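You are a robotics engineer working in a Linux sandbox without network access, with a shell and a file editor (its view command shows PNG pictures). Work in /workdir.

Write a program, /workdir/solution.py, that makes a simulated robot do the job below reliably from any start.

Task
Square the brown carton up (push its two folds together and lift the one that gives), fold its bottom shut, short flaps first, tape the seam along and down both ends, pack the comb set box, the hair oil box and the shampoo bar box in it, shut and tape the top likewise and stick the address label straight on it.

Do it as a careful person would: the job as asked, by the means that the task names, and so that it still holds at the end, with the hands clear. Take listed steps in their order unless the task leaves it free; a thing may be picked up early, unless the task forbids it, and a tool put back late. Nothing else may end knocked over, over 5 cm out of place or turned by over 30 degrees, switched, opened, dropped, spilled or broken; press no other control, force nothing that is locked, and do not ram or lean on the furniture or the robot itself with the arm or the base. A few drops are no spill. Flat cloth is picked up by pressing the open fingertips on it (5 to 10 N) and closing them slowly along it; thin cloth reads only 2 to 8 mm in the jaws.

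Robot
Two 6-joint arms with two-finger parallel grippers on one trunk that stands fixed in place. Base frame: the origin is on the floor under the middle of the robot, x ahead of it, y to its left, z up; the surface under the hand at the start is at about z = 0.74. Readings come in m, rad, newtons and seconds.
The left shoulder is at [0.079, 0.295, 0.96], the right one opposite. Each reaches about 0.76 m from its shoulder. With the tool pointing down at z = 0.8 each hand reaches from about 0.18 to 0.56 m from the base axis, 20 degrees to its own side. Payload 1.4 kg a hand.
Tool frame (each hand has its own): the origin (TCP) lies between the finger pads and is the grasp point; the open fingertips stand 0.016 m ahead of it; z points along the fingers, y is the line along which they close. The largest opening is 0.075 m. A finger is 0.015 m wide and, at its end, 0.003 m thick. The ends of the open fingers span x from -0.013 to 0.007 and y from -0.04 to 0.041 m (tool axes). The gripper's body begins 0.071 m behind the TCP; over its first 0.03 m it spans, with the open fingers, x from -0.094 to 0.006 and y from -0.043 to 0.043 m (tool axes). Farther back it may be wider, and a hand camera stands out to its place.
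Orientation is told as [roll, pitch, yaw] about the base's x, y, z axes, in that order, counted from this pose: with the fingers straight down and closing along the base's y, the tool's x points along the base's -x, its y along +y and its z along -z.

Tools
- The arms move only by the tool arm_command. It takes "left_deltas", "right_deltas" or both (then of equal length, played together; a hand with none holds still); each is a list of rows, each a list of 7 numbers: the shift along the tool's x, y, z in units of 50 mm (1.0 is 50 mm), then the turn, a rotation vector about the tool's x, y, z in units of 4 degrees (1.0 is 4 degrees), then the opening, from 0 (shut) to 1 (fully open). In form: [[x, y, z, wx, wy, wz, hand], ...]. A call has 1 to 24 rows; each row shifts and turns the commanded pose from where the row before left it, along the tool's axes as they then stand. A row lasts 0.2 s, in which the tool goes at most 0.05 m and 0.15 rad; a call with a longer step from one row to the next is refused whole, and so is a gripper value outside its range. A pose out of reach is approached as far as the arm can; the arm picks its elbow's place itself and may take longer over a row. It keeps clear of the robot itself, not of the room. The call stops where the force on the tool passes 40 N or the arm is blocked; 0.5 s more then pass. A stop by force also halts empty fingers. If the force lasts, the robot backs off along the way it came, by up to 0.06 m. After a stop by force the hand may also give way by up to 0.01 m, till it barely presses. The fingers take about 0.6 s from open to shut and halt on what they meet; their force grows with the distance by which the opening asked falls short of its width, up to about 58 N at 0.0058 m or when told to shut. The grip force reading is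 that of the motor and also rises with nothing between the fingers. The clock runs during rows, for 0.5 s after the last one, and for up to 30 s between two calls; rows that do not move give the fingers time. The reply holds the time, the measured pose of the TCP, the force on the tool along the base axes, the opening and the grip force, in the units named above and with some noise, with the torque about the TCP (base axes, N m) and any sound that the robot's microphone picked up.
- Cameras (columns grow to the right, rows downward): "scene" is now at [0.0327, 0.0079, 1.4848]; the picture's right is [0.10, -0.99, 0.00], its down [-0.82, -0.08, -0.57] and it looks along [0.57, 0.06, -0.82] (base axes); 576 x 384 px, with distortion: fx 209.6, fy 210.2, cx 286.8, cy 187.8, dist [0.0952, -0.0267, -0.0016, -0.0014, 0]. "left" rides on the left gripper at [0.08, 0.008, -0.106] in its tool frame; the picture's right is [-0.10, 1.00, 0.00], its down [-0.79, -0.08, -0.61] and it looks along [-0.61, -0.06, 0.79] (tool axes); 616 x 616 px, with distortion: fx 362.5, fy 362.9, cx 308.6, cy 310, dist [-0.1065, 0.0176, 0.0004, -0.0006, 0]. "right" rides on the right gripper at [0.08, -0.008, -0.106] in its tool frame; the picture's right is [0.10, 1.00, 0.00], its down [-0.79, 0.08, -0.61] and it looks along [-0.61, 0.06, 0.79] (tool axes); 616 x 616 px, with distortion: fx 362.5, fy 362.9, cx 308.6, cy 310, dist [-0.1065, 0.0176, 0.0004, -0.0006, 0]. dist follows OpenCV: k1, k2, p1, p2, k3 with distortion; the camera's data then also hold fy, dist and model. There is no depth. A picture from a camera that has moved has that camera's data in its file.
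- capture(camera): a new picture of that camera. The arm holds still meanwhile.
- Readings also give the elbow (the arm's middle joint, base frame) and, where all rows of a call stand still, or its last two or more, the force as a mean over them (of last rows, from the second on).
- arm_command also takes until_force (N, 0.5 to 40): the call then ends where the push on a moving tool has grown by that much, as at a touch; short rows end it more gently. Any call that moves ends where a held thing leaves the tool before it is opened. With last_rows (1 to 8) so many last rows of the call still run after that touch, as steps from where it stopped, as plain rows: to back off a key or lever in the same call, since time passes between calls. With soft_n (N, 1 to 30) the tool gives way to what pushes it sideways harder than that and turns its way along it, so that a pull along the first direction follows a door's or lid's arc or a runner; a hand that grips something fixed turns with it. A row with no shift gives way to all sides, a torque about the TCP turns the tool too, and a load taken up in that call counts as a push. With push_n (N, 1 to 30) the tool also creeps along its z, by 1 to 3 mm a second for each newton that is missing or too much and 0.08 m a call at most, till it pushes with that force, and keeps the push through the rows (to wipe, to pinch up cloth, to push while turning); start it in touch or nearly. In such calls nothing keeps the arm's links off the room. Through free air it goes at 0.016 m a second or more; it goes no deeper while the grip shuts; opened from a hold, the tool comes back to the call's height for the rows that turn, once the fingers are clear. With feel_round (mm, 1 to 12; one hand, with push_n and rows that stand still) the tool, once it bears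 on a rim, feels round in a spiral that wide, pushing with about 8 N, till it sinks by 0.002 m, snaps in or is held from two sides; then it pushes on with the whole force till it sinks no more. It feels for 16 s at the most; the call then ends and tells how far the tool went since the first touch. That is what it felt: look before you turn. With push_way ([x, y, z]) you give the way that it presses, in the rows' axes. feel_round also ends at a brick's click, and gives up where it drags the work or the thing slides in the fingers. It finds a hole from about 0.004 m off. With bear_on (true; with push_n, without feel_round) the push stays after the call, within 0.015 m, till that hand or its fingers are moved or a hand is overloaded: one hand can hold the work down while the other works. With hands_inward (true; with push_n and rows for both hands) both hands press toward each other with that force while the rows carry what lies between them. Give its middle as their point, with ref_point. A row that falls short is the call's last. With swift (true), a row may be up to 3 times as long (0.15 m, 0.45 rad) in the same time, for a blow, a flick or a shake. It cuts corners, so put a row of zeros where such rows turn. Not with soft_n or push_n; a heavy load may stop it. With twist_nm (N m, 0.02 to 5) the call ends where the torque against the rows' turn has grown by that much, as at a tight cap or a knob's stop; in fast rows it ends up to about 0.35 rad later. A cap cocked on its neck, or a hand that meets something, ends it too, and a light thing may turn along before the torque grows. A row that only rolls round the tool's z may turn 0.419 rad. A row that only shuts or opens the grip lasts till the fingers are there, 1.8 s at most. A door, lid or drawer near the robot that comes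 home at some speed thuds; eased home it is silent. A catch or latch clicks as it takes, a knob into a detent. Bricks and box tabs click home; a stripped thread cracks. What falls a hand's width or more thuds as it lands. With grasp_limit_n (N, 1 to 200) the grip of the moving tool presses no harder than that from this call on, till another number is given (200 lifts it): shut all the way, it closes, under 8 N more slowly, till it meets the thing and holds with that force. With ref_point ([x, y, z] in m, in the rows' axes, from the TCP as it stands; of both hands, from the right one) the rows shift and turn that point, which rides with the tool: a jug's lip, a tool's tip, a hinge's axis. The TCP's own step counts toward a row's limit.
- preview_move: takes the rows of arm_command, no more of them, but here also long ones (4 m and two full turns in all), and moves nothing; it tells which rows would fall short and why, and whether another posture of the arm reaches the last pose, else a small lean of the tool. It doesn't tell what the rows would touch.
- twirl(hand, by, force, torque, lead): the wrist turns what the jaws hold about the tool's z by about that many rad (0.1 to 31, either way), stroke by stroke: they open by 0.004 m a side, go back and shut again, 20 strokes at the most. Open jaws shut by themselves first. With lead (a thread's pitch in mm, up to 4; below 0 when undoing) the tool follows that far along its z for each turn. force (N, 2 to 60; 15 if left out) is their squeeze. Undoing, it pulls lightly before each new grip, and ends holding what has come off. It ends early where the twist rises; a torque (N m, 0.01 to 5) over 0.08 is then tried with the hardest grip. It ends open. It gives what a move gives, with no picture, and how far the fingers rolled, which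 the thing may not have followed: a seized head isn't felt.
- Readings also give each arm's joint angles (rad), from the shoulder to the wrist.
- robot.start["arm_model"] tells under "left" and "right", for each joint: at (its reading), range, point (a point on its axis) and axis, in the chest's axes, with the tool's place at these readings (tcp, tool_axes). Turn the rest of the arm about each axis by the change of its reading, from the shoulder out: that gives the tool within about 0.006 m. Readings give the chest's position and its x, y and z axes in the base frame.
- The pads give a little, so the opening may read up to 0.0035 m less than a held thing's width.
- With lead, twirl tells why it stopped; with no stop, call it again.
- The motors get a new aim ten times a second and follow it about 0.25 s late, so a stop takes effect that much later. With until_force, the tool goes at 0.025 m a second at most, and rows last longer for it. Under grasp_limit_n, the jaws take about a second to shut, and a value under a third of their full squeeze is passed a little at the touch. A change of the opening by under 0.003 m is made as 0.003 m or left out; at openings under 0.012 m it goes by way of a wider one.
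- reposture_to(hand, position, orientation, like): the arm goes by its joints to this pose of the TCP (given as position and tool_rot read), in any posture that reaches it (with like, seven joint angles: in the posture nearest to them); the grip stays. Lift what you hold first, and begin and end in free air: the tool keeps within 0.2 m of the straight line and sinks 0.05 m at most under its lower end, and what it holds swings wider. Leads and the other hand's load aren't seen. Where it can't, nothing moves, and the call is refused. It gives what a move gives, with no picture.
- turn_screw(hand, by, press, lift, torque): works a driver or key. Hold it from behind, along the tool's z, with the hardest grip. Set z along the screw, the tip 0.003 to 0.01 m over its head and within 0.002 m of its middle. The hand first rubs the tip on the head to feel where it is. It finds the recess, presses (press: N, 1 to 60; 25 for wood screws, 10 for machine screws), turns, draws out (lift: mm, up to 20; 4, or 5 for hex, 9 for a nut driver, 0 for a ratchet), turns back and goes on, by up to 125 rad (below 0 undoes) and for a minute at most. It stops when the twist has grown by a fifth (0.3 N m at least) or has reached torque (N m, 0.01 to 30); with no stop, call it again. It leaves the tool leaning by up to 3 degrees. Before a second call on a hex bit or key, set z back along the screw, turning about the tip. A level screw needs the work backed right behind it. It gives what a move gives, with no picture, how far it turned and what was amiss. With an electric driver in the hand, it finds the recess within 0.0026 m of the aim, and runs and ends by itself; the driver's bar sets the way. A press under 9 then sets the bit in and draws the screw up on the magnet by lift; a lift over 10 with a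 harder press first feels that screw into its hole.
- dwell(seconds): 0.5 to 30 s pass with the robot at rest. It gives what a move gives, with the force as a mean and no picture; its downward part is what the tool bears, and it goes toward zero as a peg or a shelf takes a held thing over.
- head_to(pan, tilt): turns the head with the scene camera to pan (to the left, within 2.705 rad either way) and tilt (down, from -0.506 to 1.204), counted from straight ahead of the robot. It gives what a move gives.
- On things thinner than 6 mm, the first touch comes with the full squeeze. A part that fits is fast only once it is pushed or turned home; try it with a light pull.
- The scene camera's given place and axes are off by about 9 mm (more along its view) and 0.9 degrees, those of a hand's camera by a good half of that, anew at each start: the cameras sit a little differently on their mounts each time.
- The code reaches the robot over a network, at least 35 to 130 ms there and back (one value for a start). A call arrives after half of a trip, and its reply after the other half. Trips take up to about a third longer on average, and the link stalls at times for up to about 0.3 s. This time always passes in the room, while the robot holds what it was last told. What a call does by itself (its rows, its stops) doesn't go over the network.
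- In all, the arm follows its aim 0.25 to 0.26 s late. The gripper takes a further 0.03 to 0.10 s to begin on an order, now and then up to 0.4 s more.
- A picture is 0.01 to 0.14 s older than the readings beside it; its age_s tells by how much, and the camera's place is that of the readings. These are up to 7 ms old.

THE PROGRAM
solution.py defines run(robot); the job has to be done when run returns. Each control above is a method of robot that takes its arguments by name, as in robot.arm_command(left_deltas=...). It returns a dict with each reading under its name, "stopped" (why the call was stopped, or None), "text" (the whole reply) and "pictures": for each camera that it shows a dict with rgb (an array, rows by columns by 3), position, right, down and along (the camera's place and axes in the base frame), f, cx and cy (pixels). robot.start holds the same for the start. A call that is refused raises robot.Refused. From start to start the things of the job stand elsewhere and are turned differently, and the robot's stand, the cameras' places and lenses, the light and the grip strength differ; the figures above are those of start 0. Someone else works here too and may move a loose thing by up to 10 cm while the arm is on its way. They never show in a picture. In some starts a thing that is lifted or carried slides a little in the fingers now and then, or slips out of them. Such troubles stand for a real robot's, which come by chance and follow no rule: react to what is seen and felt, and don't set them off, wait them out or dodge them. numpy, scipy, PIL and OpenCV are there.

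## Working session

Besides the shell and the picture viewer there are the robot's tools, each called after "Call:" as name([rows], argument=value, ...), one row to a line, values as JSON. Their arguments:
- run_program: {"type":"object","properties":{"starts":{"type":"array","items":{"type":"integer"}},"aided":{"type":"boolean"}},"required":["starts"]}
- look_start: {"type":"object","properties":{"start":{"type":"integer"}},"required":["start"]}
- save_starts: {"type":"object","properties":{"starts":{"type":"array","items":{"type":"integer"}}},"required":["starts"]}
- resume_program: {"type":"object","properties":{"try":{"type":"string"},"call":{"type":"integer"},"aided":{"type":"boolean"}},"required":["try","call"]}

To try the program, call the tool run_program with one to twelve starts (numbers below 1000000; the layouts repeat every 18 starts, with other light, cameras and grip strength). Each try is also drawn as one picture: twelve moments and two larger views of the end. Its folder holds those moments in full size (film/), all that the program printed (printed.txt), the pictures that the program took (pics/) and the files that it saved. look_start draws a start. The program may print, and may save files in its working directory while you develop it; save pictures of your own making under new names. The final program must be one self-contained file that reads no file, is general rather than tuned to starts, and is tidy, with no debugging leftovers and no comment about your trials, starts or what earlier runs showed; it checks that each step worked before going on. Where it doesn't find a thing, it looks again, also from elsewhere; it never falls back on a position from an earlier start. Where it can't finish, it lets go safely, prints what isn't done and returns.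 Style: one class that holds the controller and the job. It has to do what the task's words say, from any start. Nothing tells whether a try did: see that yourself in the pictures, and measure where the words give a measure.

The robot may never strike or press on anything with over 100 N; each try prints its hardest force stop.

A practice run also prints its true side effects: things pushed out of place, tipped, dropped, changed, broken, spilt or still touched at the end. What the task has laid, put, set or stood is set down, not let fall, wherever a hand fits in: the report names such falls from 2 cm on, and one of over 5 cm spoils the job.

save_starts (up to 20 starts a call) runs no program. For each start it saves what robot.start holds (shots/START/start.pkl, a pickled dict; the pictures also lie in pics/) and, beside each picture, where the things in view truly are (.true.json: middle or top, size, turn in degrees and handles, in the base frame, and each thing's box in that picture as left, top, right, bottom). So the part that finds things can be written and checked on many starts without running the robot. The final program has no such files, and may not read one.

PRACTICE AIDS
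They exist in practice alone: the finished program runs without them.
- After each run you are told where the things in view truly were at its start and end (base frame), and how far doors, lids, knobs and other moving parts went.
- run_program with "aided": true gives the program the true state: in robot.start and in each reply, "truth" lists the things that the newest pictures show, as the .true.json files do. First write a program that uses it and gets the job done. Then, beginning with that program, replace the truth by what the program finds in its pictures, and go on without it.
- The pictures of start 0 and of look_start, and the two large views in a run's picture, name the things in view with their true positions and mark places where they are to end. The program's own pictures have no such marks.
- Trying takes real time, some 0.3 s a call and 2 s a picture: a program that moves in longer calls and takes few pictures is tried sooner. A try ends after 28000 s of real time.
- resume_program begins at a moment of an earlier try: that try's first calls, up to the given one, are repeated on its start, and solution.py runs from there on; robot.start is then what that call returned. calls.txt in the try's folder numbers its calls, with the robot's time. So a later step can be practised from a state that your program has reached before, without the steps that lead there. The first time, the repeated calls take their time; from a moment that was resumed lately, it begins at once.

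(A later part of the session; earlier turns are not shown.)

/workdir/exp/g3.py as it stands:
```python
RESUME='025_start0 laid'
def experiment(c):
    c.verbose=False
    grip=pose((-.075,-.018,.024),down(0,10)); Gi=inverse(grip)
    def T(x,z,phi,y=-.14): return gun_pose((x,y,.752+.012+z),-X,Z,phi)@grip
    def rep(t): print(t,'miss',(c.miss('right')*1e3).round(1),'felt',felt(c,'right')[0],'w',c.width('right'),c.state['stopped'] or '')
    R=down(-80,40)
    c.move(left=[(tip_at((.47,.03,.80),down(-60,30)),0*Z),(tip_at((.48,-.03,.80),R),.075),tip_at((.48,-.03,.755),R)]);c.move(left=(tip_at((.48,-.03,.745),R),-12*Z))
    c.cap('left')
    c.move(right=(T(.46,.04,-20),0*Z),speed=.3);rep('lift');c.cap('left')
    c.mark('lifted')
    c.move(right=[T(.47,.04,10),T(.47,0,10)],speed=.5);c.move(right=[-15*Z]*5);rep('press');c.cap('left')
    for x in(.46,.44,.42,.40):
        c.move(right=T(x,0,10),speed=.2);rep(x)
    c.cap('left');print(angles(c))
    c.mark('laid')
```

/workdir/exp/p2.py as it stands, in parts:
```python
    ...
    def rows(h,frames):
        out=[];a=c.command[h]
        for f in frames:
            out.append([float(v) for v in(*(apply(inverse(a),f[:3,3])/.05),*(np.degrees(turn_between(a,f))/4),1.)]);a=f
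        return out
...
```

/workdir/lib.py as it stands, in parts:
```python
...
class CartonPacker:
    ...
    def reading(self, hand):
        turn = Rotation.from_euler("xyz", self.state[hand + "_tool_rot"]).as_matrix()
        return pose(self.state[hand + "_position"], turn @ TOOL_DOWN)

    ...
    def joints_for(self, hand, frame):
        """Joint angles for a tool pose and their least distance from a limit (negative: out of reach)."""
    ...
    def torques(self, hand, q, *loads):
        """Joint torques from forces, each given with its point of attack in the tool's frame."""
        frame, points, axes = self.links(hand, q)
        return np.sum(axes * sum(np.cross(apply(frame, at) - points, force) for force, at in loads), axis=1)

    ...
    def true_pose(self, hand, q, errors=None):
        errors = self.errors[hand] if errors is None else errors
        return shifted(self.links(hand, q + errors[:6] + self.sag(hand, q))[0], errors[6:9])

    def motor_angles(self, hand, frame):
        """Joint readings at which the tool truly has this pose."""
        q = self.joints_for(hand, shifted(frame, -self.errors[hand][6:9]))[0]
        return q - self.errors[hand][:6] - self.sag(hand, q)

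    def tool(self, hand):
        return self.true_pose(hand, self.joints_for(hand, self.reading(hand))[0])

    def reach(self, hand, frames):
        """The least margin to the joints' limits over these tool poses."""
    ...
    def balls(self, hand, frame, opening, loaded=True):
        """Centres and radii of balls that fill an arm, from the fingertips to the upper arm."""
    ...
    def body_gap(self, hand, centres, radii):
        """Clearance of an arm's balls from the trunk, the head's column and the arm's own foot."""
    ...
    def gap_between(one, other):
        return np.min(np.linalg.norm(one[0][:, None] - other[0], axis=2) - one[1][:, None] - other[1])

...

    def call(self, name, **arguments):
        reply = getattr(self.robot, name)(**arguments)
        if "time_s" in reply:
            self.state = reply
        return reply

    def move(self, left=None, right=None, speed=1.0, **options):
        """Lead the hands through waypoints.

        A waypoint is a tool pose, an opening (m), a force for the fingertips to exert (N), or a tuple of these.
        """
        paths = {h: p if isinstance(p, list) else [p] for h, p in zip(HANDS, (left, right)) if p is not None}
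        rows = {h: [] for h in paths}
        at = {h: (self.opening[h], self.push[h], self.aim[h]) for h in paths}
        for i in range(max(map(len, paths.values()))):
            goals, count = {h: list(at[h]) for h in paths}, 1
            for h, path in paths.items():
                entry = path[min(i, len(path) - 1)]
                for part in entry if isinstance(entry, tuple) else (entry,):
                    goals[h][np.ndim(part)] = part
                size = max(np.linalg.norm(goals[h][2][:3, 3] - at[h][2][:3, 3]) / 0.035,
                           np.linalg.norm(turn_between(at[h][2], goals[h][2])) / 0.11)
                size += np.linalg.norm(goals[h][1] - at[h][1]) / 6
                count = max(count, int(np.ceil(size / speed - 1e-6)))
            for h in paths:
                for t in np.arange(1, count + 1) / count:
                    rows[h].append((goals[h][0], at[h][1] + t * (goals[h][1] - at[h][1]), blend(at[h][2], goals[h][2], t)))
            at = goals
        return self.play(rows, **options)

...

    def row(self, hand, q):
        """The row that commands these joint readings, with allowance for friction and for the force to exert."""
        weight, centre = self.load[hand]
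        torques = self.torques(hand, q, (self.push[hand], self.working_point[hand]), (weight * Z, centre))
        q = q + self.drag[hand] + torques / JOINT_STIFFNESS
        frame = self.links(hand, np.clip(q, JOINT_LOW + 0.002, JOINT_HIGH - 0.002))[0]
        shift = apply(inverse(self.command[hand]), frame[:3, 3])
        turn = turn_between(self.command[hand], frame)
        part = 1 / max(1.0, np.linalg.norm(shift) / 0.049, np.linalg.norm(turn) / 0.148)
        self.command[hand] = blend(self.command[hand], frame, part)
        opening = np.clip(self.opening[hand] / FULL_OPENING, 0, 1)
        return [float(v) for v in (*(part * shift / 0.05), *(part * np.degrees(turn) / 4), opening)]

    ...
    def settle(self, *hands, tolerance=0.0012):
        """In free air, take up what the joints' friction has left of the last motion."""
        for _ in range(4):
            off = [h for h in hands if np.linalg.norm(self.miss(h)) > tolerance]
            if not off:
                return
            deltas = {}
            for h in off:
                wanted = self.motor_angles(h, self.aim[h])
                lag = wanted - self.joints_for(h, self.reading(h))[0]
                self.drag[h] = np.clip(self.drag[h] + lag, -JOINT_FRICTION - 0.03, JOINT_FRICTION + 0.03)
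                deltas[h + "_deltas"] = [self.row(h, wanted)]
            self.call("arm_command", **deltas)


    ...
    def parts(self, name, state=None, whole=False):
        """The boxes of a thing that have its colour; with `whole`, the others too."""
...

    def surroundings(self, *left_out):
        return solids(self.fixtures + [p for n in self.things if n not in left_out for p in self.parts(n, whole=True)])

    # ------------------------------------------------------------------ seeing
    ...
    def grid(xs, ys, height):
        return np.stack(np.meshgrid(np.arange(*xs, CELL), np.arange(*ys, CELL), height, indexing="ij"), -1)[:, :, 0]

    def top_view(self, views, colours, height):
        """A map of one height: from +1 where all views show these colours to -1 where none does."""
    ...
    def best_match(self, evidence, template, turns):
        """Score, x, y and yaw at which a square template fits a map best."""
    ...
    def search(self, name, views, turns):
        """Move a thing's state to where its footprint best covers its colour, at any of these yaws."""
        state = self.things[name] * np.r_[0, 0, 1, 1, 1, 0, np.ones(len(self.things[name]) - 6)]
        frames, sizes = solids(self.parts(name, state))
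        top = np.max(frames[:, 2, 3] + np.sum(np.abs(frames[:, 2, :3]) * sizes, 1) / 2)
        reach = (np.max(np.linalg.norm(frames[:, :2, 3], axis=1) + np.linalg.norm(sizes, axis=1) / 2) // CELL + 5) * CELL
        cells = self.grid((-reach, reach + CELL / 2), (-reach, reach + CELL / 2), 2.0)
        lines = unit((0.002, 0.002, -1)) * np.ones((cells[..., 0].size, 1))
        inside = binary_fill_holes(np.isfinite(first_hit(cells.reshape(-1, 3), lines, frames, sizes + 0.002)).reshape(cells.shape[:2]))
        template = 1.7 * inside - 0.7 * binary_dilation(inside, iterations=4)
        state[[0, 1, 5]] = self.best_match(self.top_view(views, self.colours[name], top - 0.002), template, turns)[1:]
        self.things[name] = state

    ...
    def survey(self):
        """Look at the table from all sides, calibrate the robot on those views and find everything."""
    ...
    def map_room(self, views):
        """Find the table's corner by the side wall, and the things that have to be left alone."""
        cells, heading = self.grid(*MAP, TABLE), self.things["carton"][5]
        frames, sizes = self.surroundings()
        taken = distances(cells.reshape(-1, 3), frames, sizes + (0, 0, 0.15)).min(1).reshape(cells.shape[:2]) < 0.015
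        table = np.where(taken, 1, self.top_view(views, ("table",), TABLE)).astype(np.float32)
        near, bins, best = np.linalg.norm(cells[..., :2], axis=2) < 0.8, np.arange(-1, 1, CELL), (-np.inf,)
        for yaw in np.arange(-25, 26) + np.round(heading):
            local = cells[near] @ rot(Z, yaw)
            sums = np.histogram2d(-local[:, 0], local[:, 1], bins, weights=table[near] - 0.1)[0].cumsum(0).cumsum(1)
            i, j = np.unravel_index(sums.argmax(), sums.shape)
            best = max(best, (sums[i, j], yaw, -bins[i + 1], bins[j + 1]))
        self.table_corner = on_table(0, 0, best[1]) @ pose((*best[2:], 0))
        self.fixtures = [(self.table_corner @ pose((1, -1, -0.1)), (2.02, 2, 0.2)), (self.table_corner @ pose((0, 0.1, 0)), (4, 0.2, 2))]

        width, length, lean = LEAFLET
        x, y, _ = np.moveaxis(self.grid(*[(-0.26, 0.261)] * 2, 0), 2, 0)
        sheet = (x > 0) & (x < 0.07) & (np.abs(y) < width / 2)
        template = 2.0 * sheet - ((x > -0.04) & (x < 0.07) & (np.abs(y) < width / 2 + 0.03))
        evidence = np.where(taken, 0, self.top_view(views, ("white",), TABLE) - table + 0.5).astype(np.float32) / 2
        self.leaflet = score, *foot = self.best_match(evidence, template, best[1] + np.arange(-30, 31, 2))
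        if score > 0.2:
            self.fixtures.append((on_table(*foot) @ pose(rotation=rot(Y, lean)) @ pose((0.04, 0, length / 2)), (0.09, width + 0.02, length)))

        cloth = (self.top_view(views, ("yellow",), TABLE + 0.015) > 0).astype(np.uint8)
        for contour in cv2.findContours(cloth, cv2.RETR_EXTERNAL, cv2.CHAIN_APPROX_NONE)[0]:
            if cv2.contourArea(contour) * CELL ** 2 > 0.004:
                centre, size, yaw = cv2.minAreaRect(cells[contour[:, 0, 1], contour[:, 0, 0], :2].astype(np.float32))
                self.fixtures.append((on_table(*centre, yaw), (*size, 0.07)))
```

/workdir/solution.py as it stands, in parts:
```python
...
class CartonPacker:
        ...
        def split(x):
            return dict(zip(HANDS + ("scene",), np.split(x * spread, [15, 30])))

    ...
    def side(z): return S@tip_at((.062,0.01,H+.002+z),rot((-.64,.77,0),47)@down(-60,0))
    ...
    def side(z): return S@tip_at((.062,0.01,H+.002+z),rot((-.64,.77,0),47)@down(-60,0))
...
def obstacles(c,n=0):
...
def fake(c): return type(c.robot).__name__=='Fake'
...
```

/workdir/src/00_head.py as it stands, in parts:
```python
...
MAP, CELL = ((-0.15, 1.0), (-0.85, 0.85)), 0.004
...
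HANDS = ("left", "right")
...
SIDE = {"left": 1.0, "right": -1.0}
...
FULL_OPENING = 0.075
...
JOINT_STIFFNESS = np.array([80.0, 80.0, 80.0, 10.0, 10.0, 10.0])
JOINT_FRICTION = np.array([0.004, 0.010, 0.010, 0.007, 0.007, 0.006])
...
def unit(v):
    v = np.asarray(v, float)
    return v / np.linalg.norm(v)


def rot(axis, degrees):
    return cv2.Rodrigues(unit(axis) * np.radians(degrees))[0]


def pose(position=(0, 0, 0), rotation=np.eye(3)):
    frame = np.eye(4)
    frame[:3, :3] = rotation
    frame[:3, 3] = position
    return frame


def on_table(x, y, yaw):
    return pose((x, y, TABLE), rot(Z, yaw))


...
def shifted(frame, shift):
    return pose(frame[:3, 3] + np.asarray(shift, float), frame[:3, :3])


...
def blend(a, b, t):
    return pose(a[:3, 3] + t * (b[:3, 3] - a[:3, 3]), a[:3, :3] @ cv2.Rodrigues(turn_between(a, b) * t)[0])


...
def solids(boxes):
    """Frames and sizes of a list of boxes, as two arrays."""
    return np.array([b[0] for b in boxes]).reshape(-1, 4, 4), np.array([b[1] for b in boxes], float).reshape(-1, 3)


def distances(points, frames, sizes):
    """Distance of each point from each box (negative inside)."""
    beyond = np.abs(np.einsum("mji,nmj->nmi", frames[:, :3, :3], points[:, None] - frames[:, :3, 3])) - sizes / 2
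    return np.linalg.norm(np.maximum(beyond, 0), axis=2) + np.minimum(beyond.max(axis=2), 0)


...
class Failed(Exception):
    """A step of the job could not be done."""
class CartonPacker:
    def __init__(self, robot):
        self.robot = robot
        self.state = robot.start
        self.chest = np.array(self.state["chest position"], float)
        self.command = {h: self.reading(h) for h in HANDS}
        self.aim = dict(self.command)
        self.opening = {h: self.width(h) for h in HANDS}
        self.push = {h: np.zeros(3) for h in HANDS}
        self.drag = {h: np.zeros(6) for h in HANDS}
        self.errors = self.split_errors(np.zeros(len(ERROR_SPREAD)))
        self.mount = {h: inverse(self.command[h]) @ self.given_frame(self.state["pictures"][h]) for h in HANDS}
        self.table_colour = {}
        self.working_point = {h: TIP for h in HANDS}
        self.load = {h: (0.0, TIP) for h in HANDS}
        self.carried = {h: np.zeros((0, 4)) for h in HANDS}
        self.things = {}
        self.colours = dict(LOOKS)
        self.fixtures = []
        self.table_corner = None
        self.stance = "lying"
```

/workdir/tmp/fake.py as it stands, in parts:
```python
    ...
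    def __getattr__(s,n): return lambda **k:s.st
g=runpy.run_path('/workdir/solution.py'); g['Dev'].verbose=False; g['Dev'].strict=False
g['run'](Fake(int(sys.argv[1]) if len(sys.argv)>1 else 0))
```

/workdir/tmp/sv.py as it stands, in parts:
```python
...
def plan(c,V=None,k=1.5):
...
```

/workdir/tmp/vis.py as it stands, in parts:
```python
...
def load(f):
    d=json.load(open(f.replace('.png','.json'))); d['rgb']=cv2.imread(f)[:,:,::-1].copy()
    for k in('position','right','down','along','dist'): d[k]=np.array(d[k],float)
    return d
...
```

```bash
cd /workdir && cat exp/e7.py exp/e7b.py exp/w1.py tmp/sv.py tmp/c3.py tmp/c10.py; ls runs/068_start4; for f in exp/t8.py exp/t9.py exp/u1.py exp/u2.py exp/u3.py exp/u4.py exp/u5.py; do echo "## $f"; cat $f; done
```

```text
def experiment(c):
    begin(c); c.verbose=False
    C=pose((.486,-.035,.74),rot(Z,1)); Xc=C[:3,0]
    RL=tool_axes(rot(Z,-10)@rot(Y,48)@X,(0,1,0))
    def L(x,z,y=-.02): return C@finger((x,y,z),RL)
    def R(y,z,out=35,x=-.03): return C@finger((x,y,z),rot(X,out)@down(0,25),-.0385)
    def show(tag=''):
        print(tag,'tips',apply(inverse(C)@c.tool('left'),TIP).round(4),apply(inverse(C)@c.tool('right'),TIP+(0,-.0385,0)).round(4),c.force('left'),c.force('right'),angles(c))
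    c.move(right=[R(-.308,.12)])
    c.move(left=[(C@finger((-.12,.1,.2),down(-10,30)),0.),L(-.15,.08)])
    c.move(left=L(-.15,.009),right=R(-.308,.02));c.settle(*HANDS)
    c.move(left=L(-.131,.009),speed=.2);show('in');c.cap('left')
    c.move(left=(L(-.131,.005),-8*Z),right=R(-.308,.003),speed=.3);show('pin');c.cap('left')
    c.move(right=R(-.288,.003),speed=.2);show('touch')
    c.mark('pin')
    for a in (5,12,25,45,60,75,90):
        r=.16
        c.move(right=R(-.12-r*np.cos(np.radians(a)),r*np.sin(np.radians(a))),speed=.4);show(a)
        if a in(12,45,90):c.cap('left')
    c.cap('right')
    c.mark('sq')
RESUME='017_start0 pin'
def experiment(c):
    c.verbose=False
    C=pose((.489,-.035,.74),rot(Z,0)); Xc=C[:3,0]
    def R(y,z,out=25,x=-.042): return C@finger((x,y,z),rot(X,out)@down(0,30),-.0385)
    def show(tag=''):
        print(tag,'tips',apply(inverse(C)@c.tool('left'),TIP).round(4),apply(inverse(C)@c.tool('right'),TIP+(0,-.0385,0)).round(4),c.force('left'),c.force('right'),angles(c))
    c.move(right=[R(-.29,.05),R(-.303,.04)])
    c.move(right=R(-.303,.004),speed=.3);show('down')
    c.move(right=R(-.284,.004),speed=.2);show('touch');c.cap('right')
    c.mark('pin')
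    for a in (5,12,25,45,60,75,90):
        r=.157
        c.move(right=R(-.12-r*np.cos(np.radians(a)),r*np.sin(np.radians(a))),speed=.4);show(a)
        if a in(12,45,90):c.cap('left')
    c.cap('right')
    c.mark('sq')
SURVEY=[(12,-36,154,27,67,59),(-13,-39,124,66,40,66),(14,2,118,36,86,109),(30,-13,88,72,75,79),(23,24,95,54,87,64),(42,-8,117,60,106,30),(25,25,88,62,88,1),(39,-6,146,-12,101,-86),(6,11,108,44,76,-60),(22,25,87,64,89,-87),(17,13,86,51,77,-90),(20,-24,97,72,95,-67)]
def experiment(c):
    c.verbose=False;V=[];T={}
    def look(cam):
        v=c.look(cam);v['arms']={h:(c.joints_for(h,c.reading(h))[0],c.width(h)) for h in HANDS};V.append(v);T.update(getattr(c,'truth',{}))
    def go(q): c.move(**{h:c.by_joints(h,c.aim[h],c.true_pose(h,np.radians(q))) for h in HANDS},speed=1.25)
    c.move(**{h:[(f,.075) for f in c.by_joints(h,c.aim[h],c.rest_pose(h))] for h in HANDS},speed=1.25)
    look('scene')
    go((0,-62,112,60,90,0));look('scene');look('left');look('right')
    for i,q in enumerate(SURVEY):
        go(q);look('left');look('right')
        if i in(4,6): look('scene')
    c.move(**{h:c.by_joints(h,c.aim[h],c.rest_pose(h)) for h in HANDS},speed=1.25);look('left');look('right')
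    for v in V: v['rgb']=None
    pickle.dump((V,T,c.mount,c.chest),open('survey.pkl','wb'))
import sys;sys.path.insert(0,'/workdir/tmp')
from vis import *
import glob,time,os
def survey(run,cal=True):
    d=f'/workdir/runs/{run}';V0,T,mount,chest=pickle.load(open(d+'/survey.pkl','rb'));n=int(run.split('start')[1])
    class R_: start=pickle.load(open(f'/workdir/shots/{n%18}/start.pkl','rb'))
    c=CartonPacker(R_);c.mount=mount;c.chest=chest;V=[]
    fs=[f for f in sorted(glob.glob(d+'/pics/*.png')) if '/000_' not in f]
    for v,f in zip(V0,fs):
        w=c.as_view(v['camera'],load(f));w['arms']=v['arms'];V.append(w)
    c.balance(V)
    if cal:
        f=d+'/err2.pkl'
        if not os.path.exists(f) or cal==2: P=c.calibrate(V);pickle.dump((c.errors,P),open(f,'wb'))
        e,c.points=pickle.load(open(f,'rb'));c.adopt_errors(np.concatenate([e[k] for k in CAMERAS])/ERROR_SPREAD,V)
    return c,V,T
def overlay(c,v,names=None,k=1,radius=4):
    im=cv2.resize(v['rgb'],None,fx=k,fy=k,interpolation=cv2.INTER_CUBIC);im=np.clip(im*1.4,0,255).astype(np.uint8)
    m=cv2.resize(c.clear_of_robot(v),None,fx=k,fy=k,interpolation=cv2.INTER_NEAREST)==0;im[m]=im[m]*.7+(0,0,50)
    for n in names or [n for n in c.things if n in LOOKS]:
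        cnt,part,local,nor,pix=c.outline(v,n,radius,c.colours[n]);F,S=solids(c.parts(n))
        p,l,_=edge_points(S,.005);P=placed(F[p],l);o=v['frame'][:3,3];r=np.linalg.norm(P-o,axis=1)
        P=P[first_hit(o,(P-o)/r[:,None],F,S)>r-.002]
        for u in c.project(v,P): 
            if abs(u).max()<2000: cv2.circle(im,tuple(((u+.5)*k-.5).round().astype(int)),0,(0,255,0),-1)
        for u in pix: cv2.circle(im,tuple(((u+.5)*k-.5).round().astype(int)),1,(255,0,255),-1)
    return im if v['camera']=='scene' else im[::-1,::-1].copy()
if __name__=='__main__':
    for r in sys.argv[1:]:
        t=time.time();c,V,T=survey(r,2);print(r,time.time()-t,len(c.points),c.table_colour)
        for h in c.errors: print('    ',(c.errors[h]*1e3).round(1))
def zoom(c,v,n,size=400,radius=3):
    F,S=solids(c.parts(n));p,l,_=edge_points(S,.01);u=c.project(v,placed(F[p],l));m=(u.min(0)+u.max(0))/2;w=(u.max(0)-u.min(0)).max()*1.15;k=size/w
    im=overlay(c,v,[n],k,radius)
    if v['camera']!='scene': im=im[::-1,::-1]
    return cv2.getRectSubPix(np.ascontiguousarray(im),(size,size),tuple(map(float,m*k)))
def best_views(c,V,n,k): return sorted(V,key=lambda v:-c.outline(v,n,3,c.colours[n])[0]/np.linalg.norm(v['frame'][:3,3]-c.things[n][:3]))[:k]
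def fitted(r):
    c,V,T=survey(r);e,c.things=pickle.load(open(f'/workdir/runs/{r}/fit.pkl','rb'));c.adopt_errors(np.concatenate([e[k] for k in CAMERAS])/ERROR_SPREAD,V);return c,V,T
def plan(c,V=None,k=1.5):
    g=c.grid(*MAP,TABLE);im=np.zeros(g.shape,np.float32);w=np.zeros(g.shape[:2])+1e-3
    for v in V or []:
        rgb,cl=c.sample(v,c.project(v,g));im[cl]+=rgb[cl];w+=cl
    im=cv2.resize(np.clip(im/w[...,None]*1.4,0,255).astype(np.uint8),None,fx=k,fy=k)
    F,S=c.surroundings();p,l,_=edge_points(S,.006);P=placed(F[p],l)
    for x,y,z in P: cv2.circle(im,(int((y-MAP[1][0])/CELL*k),int((x-MAP[0][0])/CELL*k)),0,(0,255,0),-1)
    return im[::-1,::-1]
from sv import *
FLAT=(.01,.01,0,0,0,5)
def truth_state(T,n):
    k={'carton':'brown carton','label':'address label','gun':'red tape gun'}.get(n,n)
    if k in T: return np.r_[T[k]['centre'][:2],T[k]['yaw']+(0 if n=='gun' else 90)]
def report(c,T,tag,q=None):
    N=[n for n in LOOKS if truth_state(T,n) is not None];A=np.array([truth_state(T,n) for n in N]);B=np.array([c.things[n][[0,1,5]] for n in N])
    def res(x): return (apply(pose((x[0],x[1],0),rot(Z,x[2])),np.c_[B[:,:2],B[:,0]*0])[:,:2]-A[:,:2])
    x=least_squares(lambda x:res(x).ravel(),np.zeros(3)).x
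    print(tag,'gauge',(x*(1e3,1e3,1)).round(1),*[f"{n[:4]} {(r*1e3).round(1)} {wrapped(b[2]+x[2]-a[2],180):.1f}"+(f" q{q[n][0]:.2f}" if q else '') for n,r,a,b in zip(N,res(x),A,B)])
def find_all(c,V):
    c.things['carton']=c.search('carton',V,np.r_[0,0,TABLE,0,0,0,2,0,0,0,0],range(-88,90,4))
    for n in BOXES: c.things[n]=c.search(n,V,np.r_[0,0,TABLE+BOXES[n][2]/2,0,0,0],range(-90,90,6))
    c.things['label']=c.search('label',V,np.r_[0,0,TABLE+.075,0,0,0],c.things['carton'][5]+np.arange(-84,90,6))
    c.things['gun']=c.search('gun',V,np.r_[0,0,TABLE,0,0,0],range(-180,180,5))
if __name__=='__main__':
  for r in sys.argv[1:]:
    c,V,T=survey(r);t=time.time();find_all(c,V[:1]+V[-2:]+V[5:7]+V[10:12]+V[-4:-2]);print(r,time.time()-t);report(c,T,'search')
    sp={n:FLAT+(0,)*(len(c.things[n])-6) for n in LOOKS}
    t=time.time();q=c.fit(sp,V,(8,4));report(c,T,'fit',q)
    q=c.fit(sp,V,(6,4,3),True);report(c,T,'joint',q);print(time.time()-t)
    for h in c.errors: print('    ',(c.errors[h]*1e3).round(1))
    pickle.dump((c.errors,c.things),open(f'/workdir/runs/{r}/fit.pkl','wb'))
    if r==sys.argv[-1]: save([overlay(c,V[i]) for i in(5,10,17,-2,-1,0)],3)
from c3 import *
ims=[]
for r in sys.argv[2:]:
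    c,V,T=survey(r);c.calibrate=lambda v:0;t=time.time();c.take_in(V);report(c,T,r,c.seen);print(time.time()-t,c.table_corner[:2,3],yaw_of(c.table_corner),np.round(c.leaflet,3))
    ims.append(plan(c,V));pickle.dump((c.errors,c.things),open(f'/workdir/runs/{r}/fit.pkl','wb'))
save(ims,2,sys.argv[1])
calls.txt
err.pkl
err2.pkl
film
film.png
fit.pkl
log.pkl
pics
printed.txt
solution.py
survey.pkl
## exp/t8.py
RESUME='054_start0 gun'
def experiment(c):
    c.verbose=False;del c.obstacles['carton']
    S=c.S;H=.1865
    gun,side=tape(c,S,H,c.g)
    for al in(50,58,66):
        c.move(right=gun(.123+max(.012,-.0275*np.cos(np.radians(al+63))),H-.05,al,-5),speed=.3);brief(c,al)
    c.move(right=gun(.141,H-.05,66),left=-12*Z,speed=.5);brief(c,'off')
    for y in(.16,.18,.2): c.move(right=gun(y,H-.05+(y-.14),66),speed=.5);brief(c,y)
    c.move(left=0*Z);c.move(left=side(.025));rep(c,'end')
## exp/t9.py
RESUME='057_start0 side'
def experiment(c):
    c.verbose=False
    S=c.S;H=.1865;g=c.g;A=S[:3,:3];F=6.5;N=12;D=.05
    def side(z): return S@tip_at((.062,0.01,H+.002+z),rot((-.64,.77,0),47)@down(-60,0))
    def gun(y,z,al,fy=0,fz=0): return seam_pose(S,y,z,al)@g,A@(0,fy,fz)
    c.move(right=[gun(.03,H+.013,58,1,-F),gun(.112,H+.013,44,1,-F)],speed=.3);brief(c,'end')
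    c.move(right=[gun(.116,H+.013,43),gun(.137,H+.012,42),gun(.14,H-.018,41),gun(.135,H-.018,41)],speed=.4);brief(c,'corner')
    c.move(right=gun(.135,H-.018,41,-F,-1),left=A@(0,.55*F,-N),speed=.5);brief(c,'wall')
    c.move(right=gun(.135,H-D-.005,41,-F,-1),speed=.2);brief(c,'foot');c.mark('foot')
    for al in(50,56,62,68):
        c.move(right=gun(.123+max(.012,-.0275*np.cos(np.radians(al+63))),H-D-.005,al,-4),speed=.3);brief(c,al)
        if 'snap' in c.state['text']: break
    c.move(right=gun(.141,H-D,al),left=-12*Z,speed=.5);brief(c,'off')
    c.move(right=[gun(.16,H-D,al),gun(.16,H+.04,al)]);c.move(left=0*Z);c.move(left=side(.025));c.move(left=route(c,'left',pose((.4,.25,1.1),down(-20,30))));park(c,'left')
    c.move(right=gun(-.15,H+.05,80));G2=pose((.47,-.42,.74),rot(Z,66));c.move(right=route(c,'right',shifted(G2@g,(0,0,.15))))
    lay_gun(c,G2,g);park(c,'right');c.mark('taped');c.cap('scene')
    peek(c,'left',apply(S,(0,.124,H-.03)),S[:3,:3]@(.1,-.8,-.45),.17);park(c,'left')
    peek(c,'right',apply(S,(0,-.124,H-.03)),S[:3,:3]@(.6,.5,-.45),.17)
## exp/u1.py
RESUME='058_start0 foot'
def experiment(c):
    c.verbose=False
    S=c.S;H=.1865;g=c.g;carry_gun(c,g)
    for k in('roll','head','handle'): c.obstacles.pop(k,None)
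    print(c.obstacles.keys(),S[:3,3])
    cut(c,S,H,g)
    G2=pose((.47,-.42,.74),rot(Z,66));c.travel('right',shifted(G2@g,(0,0,.06)));rep(c,'gun away',[])
    c.carried['right']=np.zeros((0,4));lay_gun(c,G2,g);c.obstacles['gun']=(G2@pose((0,0,.027)),(.31,.13,.054));c.travel('right',c.rest_pose('right'));c.mark('taped')
    if not fake(c): S=stand(c)
    flip2(c,S,pose((.41,-.05,.74),rot(Z,5)))
    c.cap('scene');c.mark('upright')
## exp/u2.py
RESUME='060_start0 taped'
def experiment(c):
    c.verbose=False
    S=c.S
    flip2(c,S,pose((.41,-.05,.74),rot(Z,5)))
    c.cap('scene');c.mark('upright')
## exp/u3.py
RESUME='061_start0 upright'
def experiment(c):
    c.verbose=False
    S=pose((.427,-.0425,.74));solid(c,S,.19)
    def view(T,op,target,d,dist):
        c.travel('left',T,op);c.settle('left')
        c.travel('right',peek_pose(c,'right',target,d,dist),.075);c.cap('right');print('L',list(c.tool('left').ravel().round(5)),op)
    view(pose((.36,.10,.99),down(0)),.075,(.39,.10,1.09),(-.05,1,-.1),.32)
    view(pose((.36,.10,.99),down(-90)),.075,(.39,.08,1.09),(-.05,1,-.1),.32)
    view(pose((.36,.10,.99),down(90-20)),.06,(.39,.08,1.09),(-.05,1,-.1),.32)
    c.cap('scene')
## exp/u4.py
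RESUME='061_start0 upright'
def experiment(c):
    c.verbose=False
    S=pose((.427,-.0425,.74));H=.1035
    pack(c,S,'comb',.012,1);pack(c,S,'hair',-.012,-1);pack(c,S,'shampoo',-.002,0,.012,.014)
    solid(c,S,.19);c.travel('left',peek_pose(c,'left',apply(S,(0,0,.03)),(.1,-.1,-1),.33));c.cap('left')
    c.mark('packed')
    if not fake(c): S=stand(c)
    top_short(c,S,H);c.S=S;c.mark('short')
## exp/u5.py
RESUME='063_start0 packed'
def experiment(c):
    c.verbose=False
    S=pose((.427,-.041,.74));H=.1035;g=c.g
    S=shift(c,S,pose((.44,-.11,.74),rot(Z,13)),H,.19)
    top_short(c,S,H);c.S=S;c.mark('short')
    long_flap(c,S,H,1)
    c.move(right=[(shifted(c.aim['right'],(0,0,.01)),0*Z),shifted(c.aim['right'],(0,-.02,.1))],speed=.6);rep(c,'let go',[])
    solid(c,S,H+.0855);c.travel('right',c.rest_pose('right'));c.mark('near')
    long_flap(c,S,H,-1,tilt=48);c.mark('long')
    S=shift(c,S,pose((.425,-.08,.74),rot(Z,47)),H,H+.06);c.S=S;c.mark('station')
    take_gun(c,pose((.472,-.419,.74),rot(Z,66)),g)
    tape(c,S,H,g)
    G2=pose((.47,-.42,.74),rot(Z,66));lay_gun(c,G2,g);c.obstacles['gun']=(G2@pose((0,0,.027)),(.31,.13,.054));c.travel('right',c.rest_pose('right'));rep(c,'taped',[]);c.mark('taped')
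```

View /workdir/start0/pics/000_scene.png

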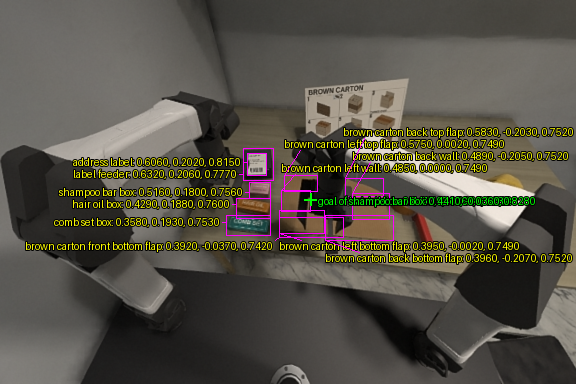

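```bash
cd /workdir
python3 - <<'E'
import re
p='src/10_motion.py';s=open(p).read()
s=s.replace('''    def call(self, name, **arguments):
        reply = getattr(self.robot, name)(**arguments)
        if "time_s" in reply:
            self.state = reply
        return reply
''','''    def call(self, name, **arguments):
        if self.rehearsing:
            return self.state
        reply = getattr(self.robot, name)(**arguments)
        self.sounds += "".join(line for line in reply["text"].splitlines() if line.startswith("heard"))
        if "time_s" in reply:
            self.state = reply
        return reply

    def check(self, condition, complaint):
        if not (condition or self.rehearsing):
            raise Failed(complaint)

    def wait(self, seconds):
        self.call("dwell", seconds=seconds)

    def grip(self, hand, opening, force=200):
        """Work the fingers alone, and wait till they are there."""
        self.opening[hand] = opening
        self.call("arm_command", **{hand + "_deltas": [[0] * 6 + [opening / FULL_OPENING]]}, grasp_limit_n=force)

    def both(self, path, speed=1.0):
        """Move both hands, each along the path that a function gives for its side."""
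        self.move(path(SIDE["left"]), path(SIDE["right"]), speed)
''')
s=s.replace('speed=1.0, **options):\n        """Lead','speed=1.0):\n        """Lead')
a=s.index('                count = max(count, int(np.ceil(size / speed');b=s.index('    def row(self')
s=s[:a]+'''                count = max(count, int(np.ceil(size / (2.5 if self.rehearsing else speed) - 1e-6)))
            for h in paths:
                for t in np.arange(1, count + 1) / count:
                    rows[h].append((goals[h][0], at[h][1] + t * (goals[h][1] - at[h][1]), blend(at[h][2], goals[h][2], t)))
            at = goals
        (self.judge if self.rehearsing else self.play)(rows)

    def play(self, rows):
        """Send rows of (opening, force, pose)."""
        for first in range(0, len(next(iter(rows.values()))), 24):
            deltas = {}
            for h, listed in rows.items():
                deltas[h + "_deltas"] = []
                before = self.motor_angles(h, self.aim[h])
                for self.opening[h], self.push[h], self.aim[h] in listed[first:first + 24]:
                    q = self.motor_angles(h, self.aim[h])
                    self.drag[h] = np.clip(self.drag[h] + 2 * (q - before), -JOINT_FRICTION, JOINT_FRICTION)
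                    deltas[h + "_deltas"].append(self.row(h, q))
                    before = q
            reply = self.call("arm_command", **deltas)
            if reply["stopped"] or "out of reach" in reply["text"]:
                for h in HANDS if reply["stopped"] else rows:
                    self.command[h], self.aim[h] = self.reading(h), self.tool(h)
                    self.drag[h], self.push[h] = np.zeros(6), np.zeros(3)
                raise Failed(f"the arms were stopped ({reply['stopped'] or 'out of reach'})")

'''+s[b:]
s=s.replace('''            if not off:
                return
''','''            if self.rehearsing or not off:
                return
''')
open(p,'w').write(s)

p='src/00_head.py';s=open(p).read()
s=s.replace('''        self.fixtures = []
''','''        self.fixtures = {}
''').replace('''        self.stance = "lying"
''','''        self.stance = "lying"
        self.sounds = ""
        self.touched = ()
        self.rehearsing = False
        self.strains, self.tolerated = {}, np.inf
''')
open(p,'w').write(s)

p='src/25_things.py';s=open(p).read()
s=s.replace('''    def surroundings(self, *left_out):
        return solids(self.fixtures + [p for n in self.things if n not in left_out for p in self.parts(n, whole=True)])
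''','''    def obstacles(self, *left_out):
        """The boxes of everything known, by name."""
        return {n: [self.fixtures[n]] if n in self.fixtures else self.parts(n, whole=True)
                for n in [*self.fixtures, *self.things] if n not in left_out}

    def surroundings(self, *left_out):
        return solids(sum(self.obstacles(*left_out).values(), []))
''')
s=s.replace('''        state[[0, 1, 5]] = self.best_match(self.top_view(views, self.colours[name], top - 0.002), template, turns)[1:]
''','''        evidence = self.top_view(views, self.colours[name], top - 0.002)
        taken = distances(self.grid(*MAP, top).reshape(-1, 3), *self.surroundings(name, "table")).min(1, initial=1) < 0.004
        evidence[taken.reshape(evidence.shape)] = -0.3
        state[[0, 1, 5]] = self.best_match(evidence, template, turns)[1:]
''')
open(p,'w').write(s)

p='src/30_survey.py';s=open(p).read()
s=s.replace('''        self.fixtures = [(self.table_corner @ pose((1, -1, -0.1)), (2.02, 2, 0.2)), (self.table_corner @ pose((0, 0.1, 0)), (4, 0.2, 2))]
''','''        self.fixtures["table"] = self.table_corner @ pose((1, -1, -0.1)), (2.02, 2, 0.2)
        self.fixtures["wall"] = self.table_corner @ pose((0, 0.1, 0)), (4, 0.2, 2)
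''')
s=s.replace('''            self.fixtures.append((on_table(*foot) @ pose(rotation=rot(Y, lean)) @ pose((0.04, 0, length / 2)), (0.09, width + 0.02, length)))''','''            self.fixtures["leaflet"] = on_table(*foot) @ pose(rotation=rot(Y, lean)) @ pose((0.04, 0, length / 2)), (0.09, width + 0.02, length)''')
s=s.replace('''self.fixtures.append((on_table(*centre, yaw), (*size, 0.07)))''','''self.fixtures[f"cloth {len(self.fixtures)}"] = on_table(*centre, yaw), (*size, 0.07)''')
open(p,'w').write(s)
E
cat > src/15_travel.py <<'E'

    # ------------------------------------------------------------------ ways through free air

    def other_arm(self, hand):
        other = HANDS[hand == "left"]
        return self.balls(other, self.aim[other], self.opening[other])

    def by_joints(self, hand, start, goal):
        """Tool poses on the way that turns every joint evenly."""
        a, b = self.motor_angles(hand, start), self.motor_angles(hand, goal)
        count = int(np.abs(a - b).max() / 0.095) + 1
        return [self.true_pose(hand, a + (b - a) * t) for t in np.arange(1, count) / count] + [goal]

    def way(self, hand, goal, opening):
        """Tool poses that lead to a goal clear of everything known, or None."""
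        other, boxes = self.other_arm(hand), self.surroundings(*filter(None, self.held.values()))

        def gaps(frame):
            centres, radii = self.balls(hand, frame, opening)
            return np.r_[self.gap_between((centres, radii), other) - 0.012, self.body_gap(hand, centres, radii) - 0.012,
                         np.min(distances(centres, *boxes) - radii[:, None], axis=0)]

        needed = np.minimum(np.minimum(gaps(self.aim[hand]), gaps(goal)), 0.025) - 0.003
        sideways = [np.zeros(3)] + [rot(Z, a) @ X for a in range(0, 360, 90)]
        dodges = [size * unit(side + up * Z) for size in (0.03, 0.06, 0.1, 0.15, 0.21)
                  for up in (1, 0.01) for side in sideways[up < 1:]]

        def between(start, end, depth):
            path = self.by_joints(hand, start, end)
            spares = [np.min(gaps(f) - needed) for f in path]
            if min(spares) > 0:
                return path
            stops = (shifted(path[int(np.argmin(spares))], dodge) for dodge in dodges if depth)
            for stop in itertools.islice((f for f in stops if self.reach(hand, [f]) > 0.03 and np.min(gaps(f) - needed) > 0.002), 3):
                first = between(start, stop, depth - 1)
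                second = first and between(stop, end, depth - 1)
                if second:
                    return first + second
            return None

        return between(self.aim[hand], goal, 3)

    def travel(self, hand, goal, opening=None):
        """Go to a pose through free air."""
        opening = self.opening[hand] if opening is None else opening
        if self.rehearsing:
            return self.judge({hand: [(opening, np.zeros(3), goal)]})
        path = self.way(hand, goal, max(opening, self.opening[hand]))
        self.check(path, f"the {hand} arm finds no free way")
        self.move(**{hand: [(f, opening, np.zeros(3)) for f in path]}, speed=1.25)
E
python3 - <<'E'
p='/workdir/src/00_head.py';s=open(p).read()
s=s.replace('''        self.sounds = ""
''','''        self.held = {h: None for h in HANDS}
        self.sounds = ""
''');open(p,'w').write(s)
E
cat > dev.py <<'E'

# ---- development wrapper: logging, marks
import pickle, time, os, sys
np.set_printoptions(precision=4, suppress=True, linewidth=200, legacy='1.25')
class Dev(CartonPacker):
    def __init__(s, robot):
        s.n=0; s.truth={}; s.cpu=time.process_time()
        if 'RESUME' in globals():
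            s.robot=robot; s.state=robot.start
            s.restore(RESUME)
        else: super().__init__(robot)
    def call(s,name,**k):
        if s.rehearsing: return s.state
        r=super().call(name,**k); s.n+=1
        if r['stopped'] or 'out of reach' in r['text']: print(f'   #{s.n} STOP',str(r['stopped'])[:150],[l[:170] for l in r['text'].split('\n') if 'out of reach' in l],{h:(np.linalg.norm(s.command[h][:3,3]-s.reading(h)[:3,3]).round(3)) for h in HANDS})
        for l in r['text'].split('\n'):
            if l.startswith('heard'): print(f'   #{s.n}',l[:90])
        if r.get('truth'): s.truth.update({x['name']:x for x in r['truth']})
        return r
    def mark(s,name):
        d={k:v for k,v in s.__dict__.items() if k not in('robot','cpu') and not callable(v)}; d['state']={k:v for k,v in s.state.items() if k!='pictures'}
        pickle.dump(d,open(f'mark_{name}.pkl','wb')); print(f'=== MARK {name} at call {s.n} t={s.state["time_s"]:.0f} cpu={time.process_time()-s.cpu:.0f}')
    def restore(s,what):
        run_,name=what.split(); st=s.state
        s.__dict__.update(pickle.load(open(f'/workdir/runs/{run_}/mark_{name}.pkl','rb')))
def felt(c,h):
    """force that the working point exerts, from the springs' deflection"""
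    q=c.joints_for(h,c.reading(h))[0];qc=c.joints_for(h,c.command[h])[0]
    tau=(qc-q)*JOINT_STIFFNESS-c.torques(h,q,(c.load[h][0]*Z,c.load[h][1]))
    J=np.column_stack([c.torques(h,q,(e,c.working_point[h])) for e in np.eye(3)]);w=1/(JOINT_FRICTION*JOINT_STIFFNESS)
    return np.linalg.lstsq(J*w[:,None],tau*w,rcond=None)[0].round(1)
def run(robot):
    experiment(Dev(robot))
E
cat > build.sh <<'E'
#!/bin/bash
# usage: build.sh exp/file.py  -> solution.py for development
cd /workdir
cat src/[0-8]*.py > lib.py
cat lib.py dev.py $1 > solution.py
python3 -c "import ast;ast.parse(open('solution.py').read())"
E
cat > exp/x1.py <<'E'
def experiment(c):
    take=c.take_in
    def take_in(V):
        pickle.dump(([{k:v for k,v in w.items() if k in('camera','arms')} for w in V],c.truth,c.mount,c.chest),open('survey.pkl','wb'));take(V)
    c.take_in=take_in
    c.survey();c.mark('survey');print({n:round(q[0],2) for n,q in c.seen.items()},np.round(c.leaflet,2),list(c.fixtures))
E
./build.sh exp/x1.py; cat tmp/vis.py | head -20; OMP_NUM_THREADS=1 timeout 500 python3 tmp/c10.py tmp/m.png 068_start4 2>&1 | tail -5
cat > tmp/t0.py <<'E'
import sys;sys.argv=['x','0']
src=open('/workdir/tmp/fake.py').read().replace("g['Dev'].verbose=False; g['Dev'].strict=False","g['CartonPacker'].take_in=lambda s,v:(setattr(s,'seen',{}),setattr(s,'leaflet',0))")
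exec(src)
E
python3 tmp/t0.py 2>&1 | tail -5
```

```text
import sys,json,pickle,numpy as np,cv2
sys.path.insert(0,'/workdir')
from lib import *
from scipy.optimize import least_squares
np.set_printoptions(precision=4, suppress=True, linewidth=200)
def load(f):
    d=json.load(open(f.replace('.png','.json'))); d['rgb']=cv2.imread(f)[:,:,::-1].copy()
    for k in('position','right','down','along','dist'): d[k]=np.array(d[k],float)
    return d
def camT(d):
    R=np.column_stack([d['right'],d['down'],d['along']]); u,_,v=np.linalg.svd(R); return pose(d['position'],u@v)
def Kof(d): return np.array([[d['f'],0,d['cx']],[0,d['fy'],d['cy']],[0,0,1.]])
def proj(d,P,T=None):
    Q=apply(inverse(camT(d) if T is None else T),np.atleast_2d(P))
    uv=cv2.projectPoints(Q,np.zeros(3),np.zeros(3),Kof(d),d['dist'])[0][:,0]
    uv[(Q[:,2]<.01)|(np.hypot(Q[:,0],Q[:,1])>1.9*Q[:,2])]=np.nan
    return uv
def boxedges(T,s):
    s=np.array(s)/2; E=[]
    for ax in range(3):
068_start4 gauge [ 5.3 -4.   0.7] cart [ 1.2 -0.8] -0.0 q0.92 comb [ 0.8 -1.1] 0.7 q0.68 hair [-0.8  0.1] 0.5 q0.50 sham [-0.7  0.9] -0.4 q0.68 labe [-0.3  1.6] -0.2 q0.68 gun [-0.2 -0.7] -1.3 q0.81
14.580566167831421 [-0.0263  0.5254] 42.0 [ 0.329  0.722  0.394 62.   ]
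=== MARK survey at call 61 t=0 cpu=1
{} 0 []
```

```bash
cd /workdir && python3 - <<'E'
import pickle,numpy as np
np.set_printoptions(precision=4,suppress=True)
m=pickle.load(open('runs/064_start0/mark_near.pkl','rb'));print(m['g'])
E
grep -n "c.g=\|G2" exp/t*.py exp/g3.py | head; cat exp/t5.py; python3 - <<'E'
import json,glob,numpy as np
for n in range(18):
    T={t['name']:t for f in glob.glob(f'/workdir/shots/{n}/pics/*.true.json') for t in json.load(open(f))['things']}
    print(n,[ (k,T[k]['centre'][:2],T[k]['yaw']) for k in T if not k.startswith('brown carton ') and k not in('comb set box','hair oil box','shampoo bar box','label feeder','address label') and 'goal' not in k], [k for k in('comb set box','hair oil box','shampoo bar box','label feeder','address label') if k not in T])
E
```

```text
[[ 0.9659 -0.      0.2588 -0.06  ]
 [-0.     -1.     -0.     -0.018 ]
 [ 0.2588  0.     -0.9659  0.022 ]
 [ 0.      0.      0.      1.    ]]
exp/t5.py:12:    G=pose((.495,-.41,.74),rot(Z,-3));g=pose((-.06,-.018,.022),down(0,5));G2=pose((.47,-.42,.74),rot(Z,66))
exp/t5.py:13:    take_gun(c,G,g);lay_gun(c,G2,g)
exp/t5.py:14:    if not fake(c): G2=gun_truth(c)
exp/t5.py:16:    take_gun(c,G2,g);c.move(right=shifted(c.aim['right'],(0,0,.15)))
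exp/t5.py:18:    c.g=g;c.S=S2;c.mark('gun');del c.obstacles['carton']
exp/t9.py:16:    c.move(right=gun(-.15,H+.05,80));G2=pose((.47,-.42,.74),rot(Z,66));c.move(right=route(c,'right',shifted(G2@g,(0,0,.15))))
exp/t9.py:17:    lay_gun(c,G2,g);park(c,'right');c.mark('taped');c.cap('scene')
RESUME='043_start0 short'
def experiment(c):
    c.verbose=False;obstacles(c)
    S=pose((.442,-.085,.74),rot(Z,12));H=.1865;S2=pose((.415,-.075,.74),rot(Z,47))
    park(c,'right')
    long_flap(c,S,H,1);c.move(left=shifted(c.aim['left'],(0,.02,.03)))
    if not fake(c): S=stand(c)
    long_flap(c,S,H,-1,S2)
    park(c,'left');c.mark('long')
    for k in('roll','head','handle'): del c.obstacles[k]
    solid(c,S2,H+.06)
    G=pose((.495,-.41,.74),rot(Z,-3));g=pose((-.06,-.018,.022),down(0,5));G2=pose((.47,-.42,.74),rot(Z,66))
    take_gun(c,G,g);lay_gun(c,G2,g)
    if not fake(c): G2=gun_truth(c)
    g=pose((-.06,-.018,.022),down(180,-15))
    take_gun(c,G2,g);c.move(right=shifted(c.aim['right'],(0,0,.15)))
    if not fake(c): S2=stand(c)
    c.g=g;c.S=S2;c.mark('gun');del c.obstacles['carton']
    tape(c,S2,H,g)
0 [('brown carton', [0.486, -0.035], -89.0)] []
1 [('brown carton', [0.38, 0.006], -87.0), ('red tape gun', [0.443, -0.355], 2.0)] []
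2 [('brown carton', [0.424, -0.039], -78.0), ('red tape gun', [0.463, -0.389], 5.0)] []
3 [] []
4 [('brown carton', [0.445, 0.288], -33.0)] []
5 [('brown carton', [0.456, -0.07], -98.0)] []
6 [('brown carton', [0.488, 0.012], -82.0)] ['label feeder']
7 [('brown carton', [0.488, -0.05], -95.0), ('red tape gun', [0.524, -0.425], -6.0)] ['label feeder']
8 [('brown carton', [0.366, 0.101], -86.0), ('red tape gun', [0.388, -0.332], -16.0)] []
9 [('brown carton', [0.423, -0.051], -85.0), ('red tape gun', [0.446, -0.415], 14.0)] []
10 [('brown carton', [0.337, -0.001], -95.0), ('red tape gun', [0.386, -0.396], 28.0)] []
11 [('brown carton', [0.366, -0.064], -100.0), ('red tape gun', [0.378, -0.432], 7.0)] []
12 [('brown carton', [0.49, 0.0], -99.0), ('red tape gun', [0.462, -0.372], 9.0)] []
13 [('brown carton', [0.305, -0.059], -91.0), ('red tape gun', [0.331, -0.431], -1.0)] []
14 [] []
15 [('brown carton', [0.347, 0.016], -80.0), ('red tape gun', [0.382, -0.348], -3.0)] []
16 [('brown carton', [0.432, -0.041], -82.0), ('red tape gun', [0.447, -0.447], -11.0)] []
17 [('brown carton', [0.388, -0.263], -122.0), ('red tape gun', [0.113, -0.566], -34.0), ('carton leaflet', [0.585, -0.616], -152.0)] ['label feeder']
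```

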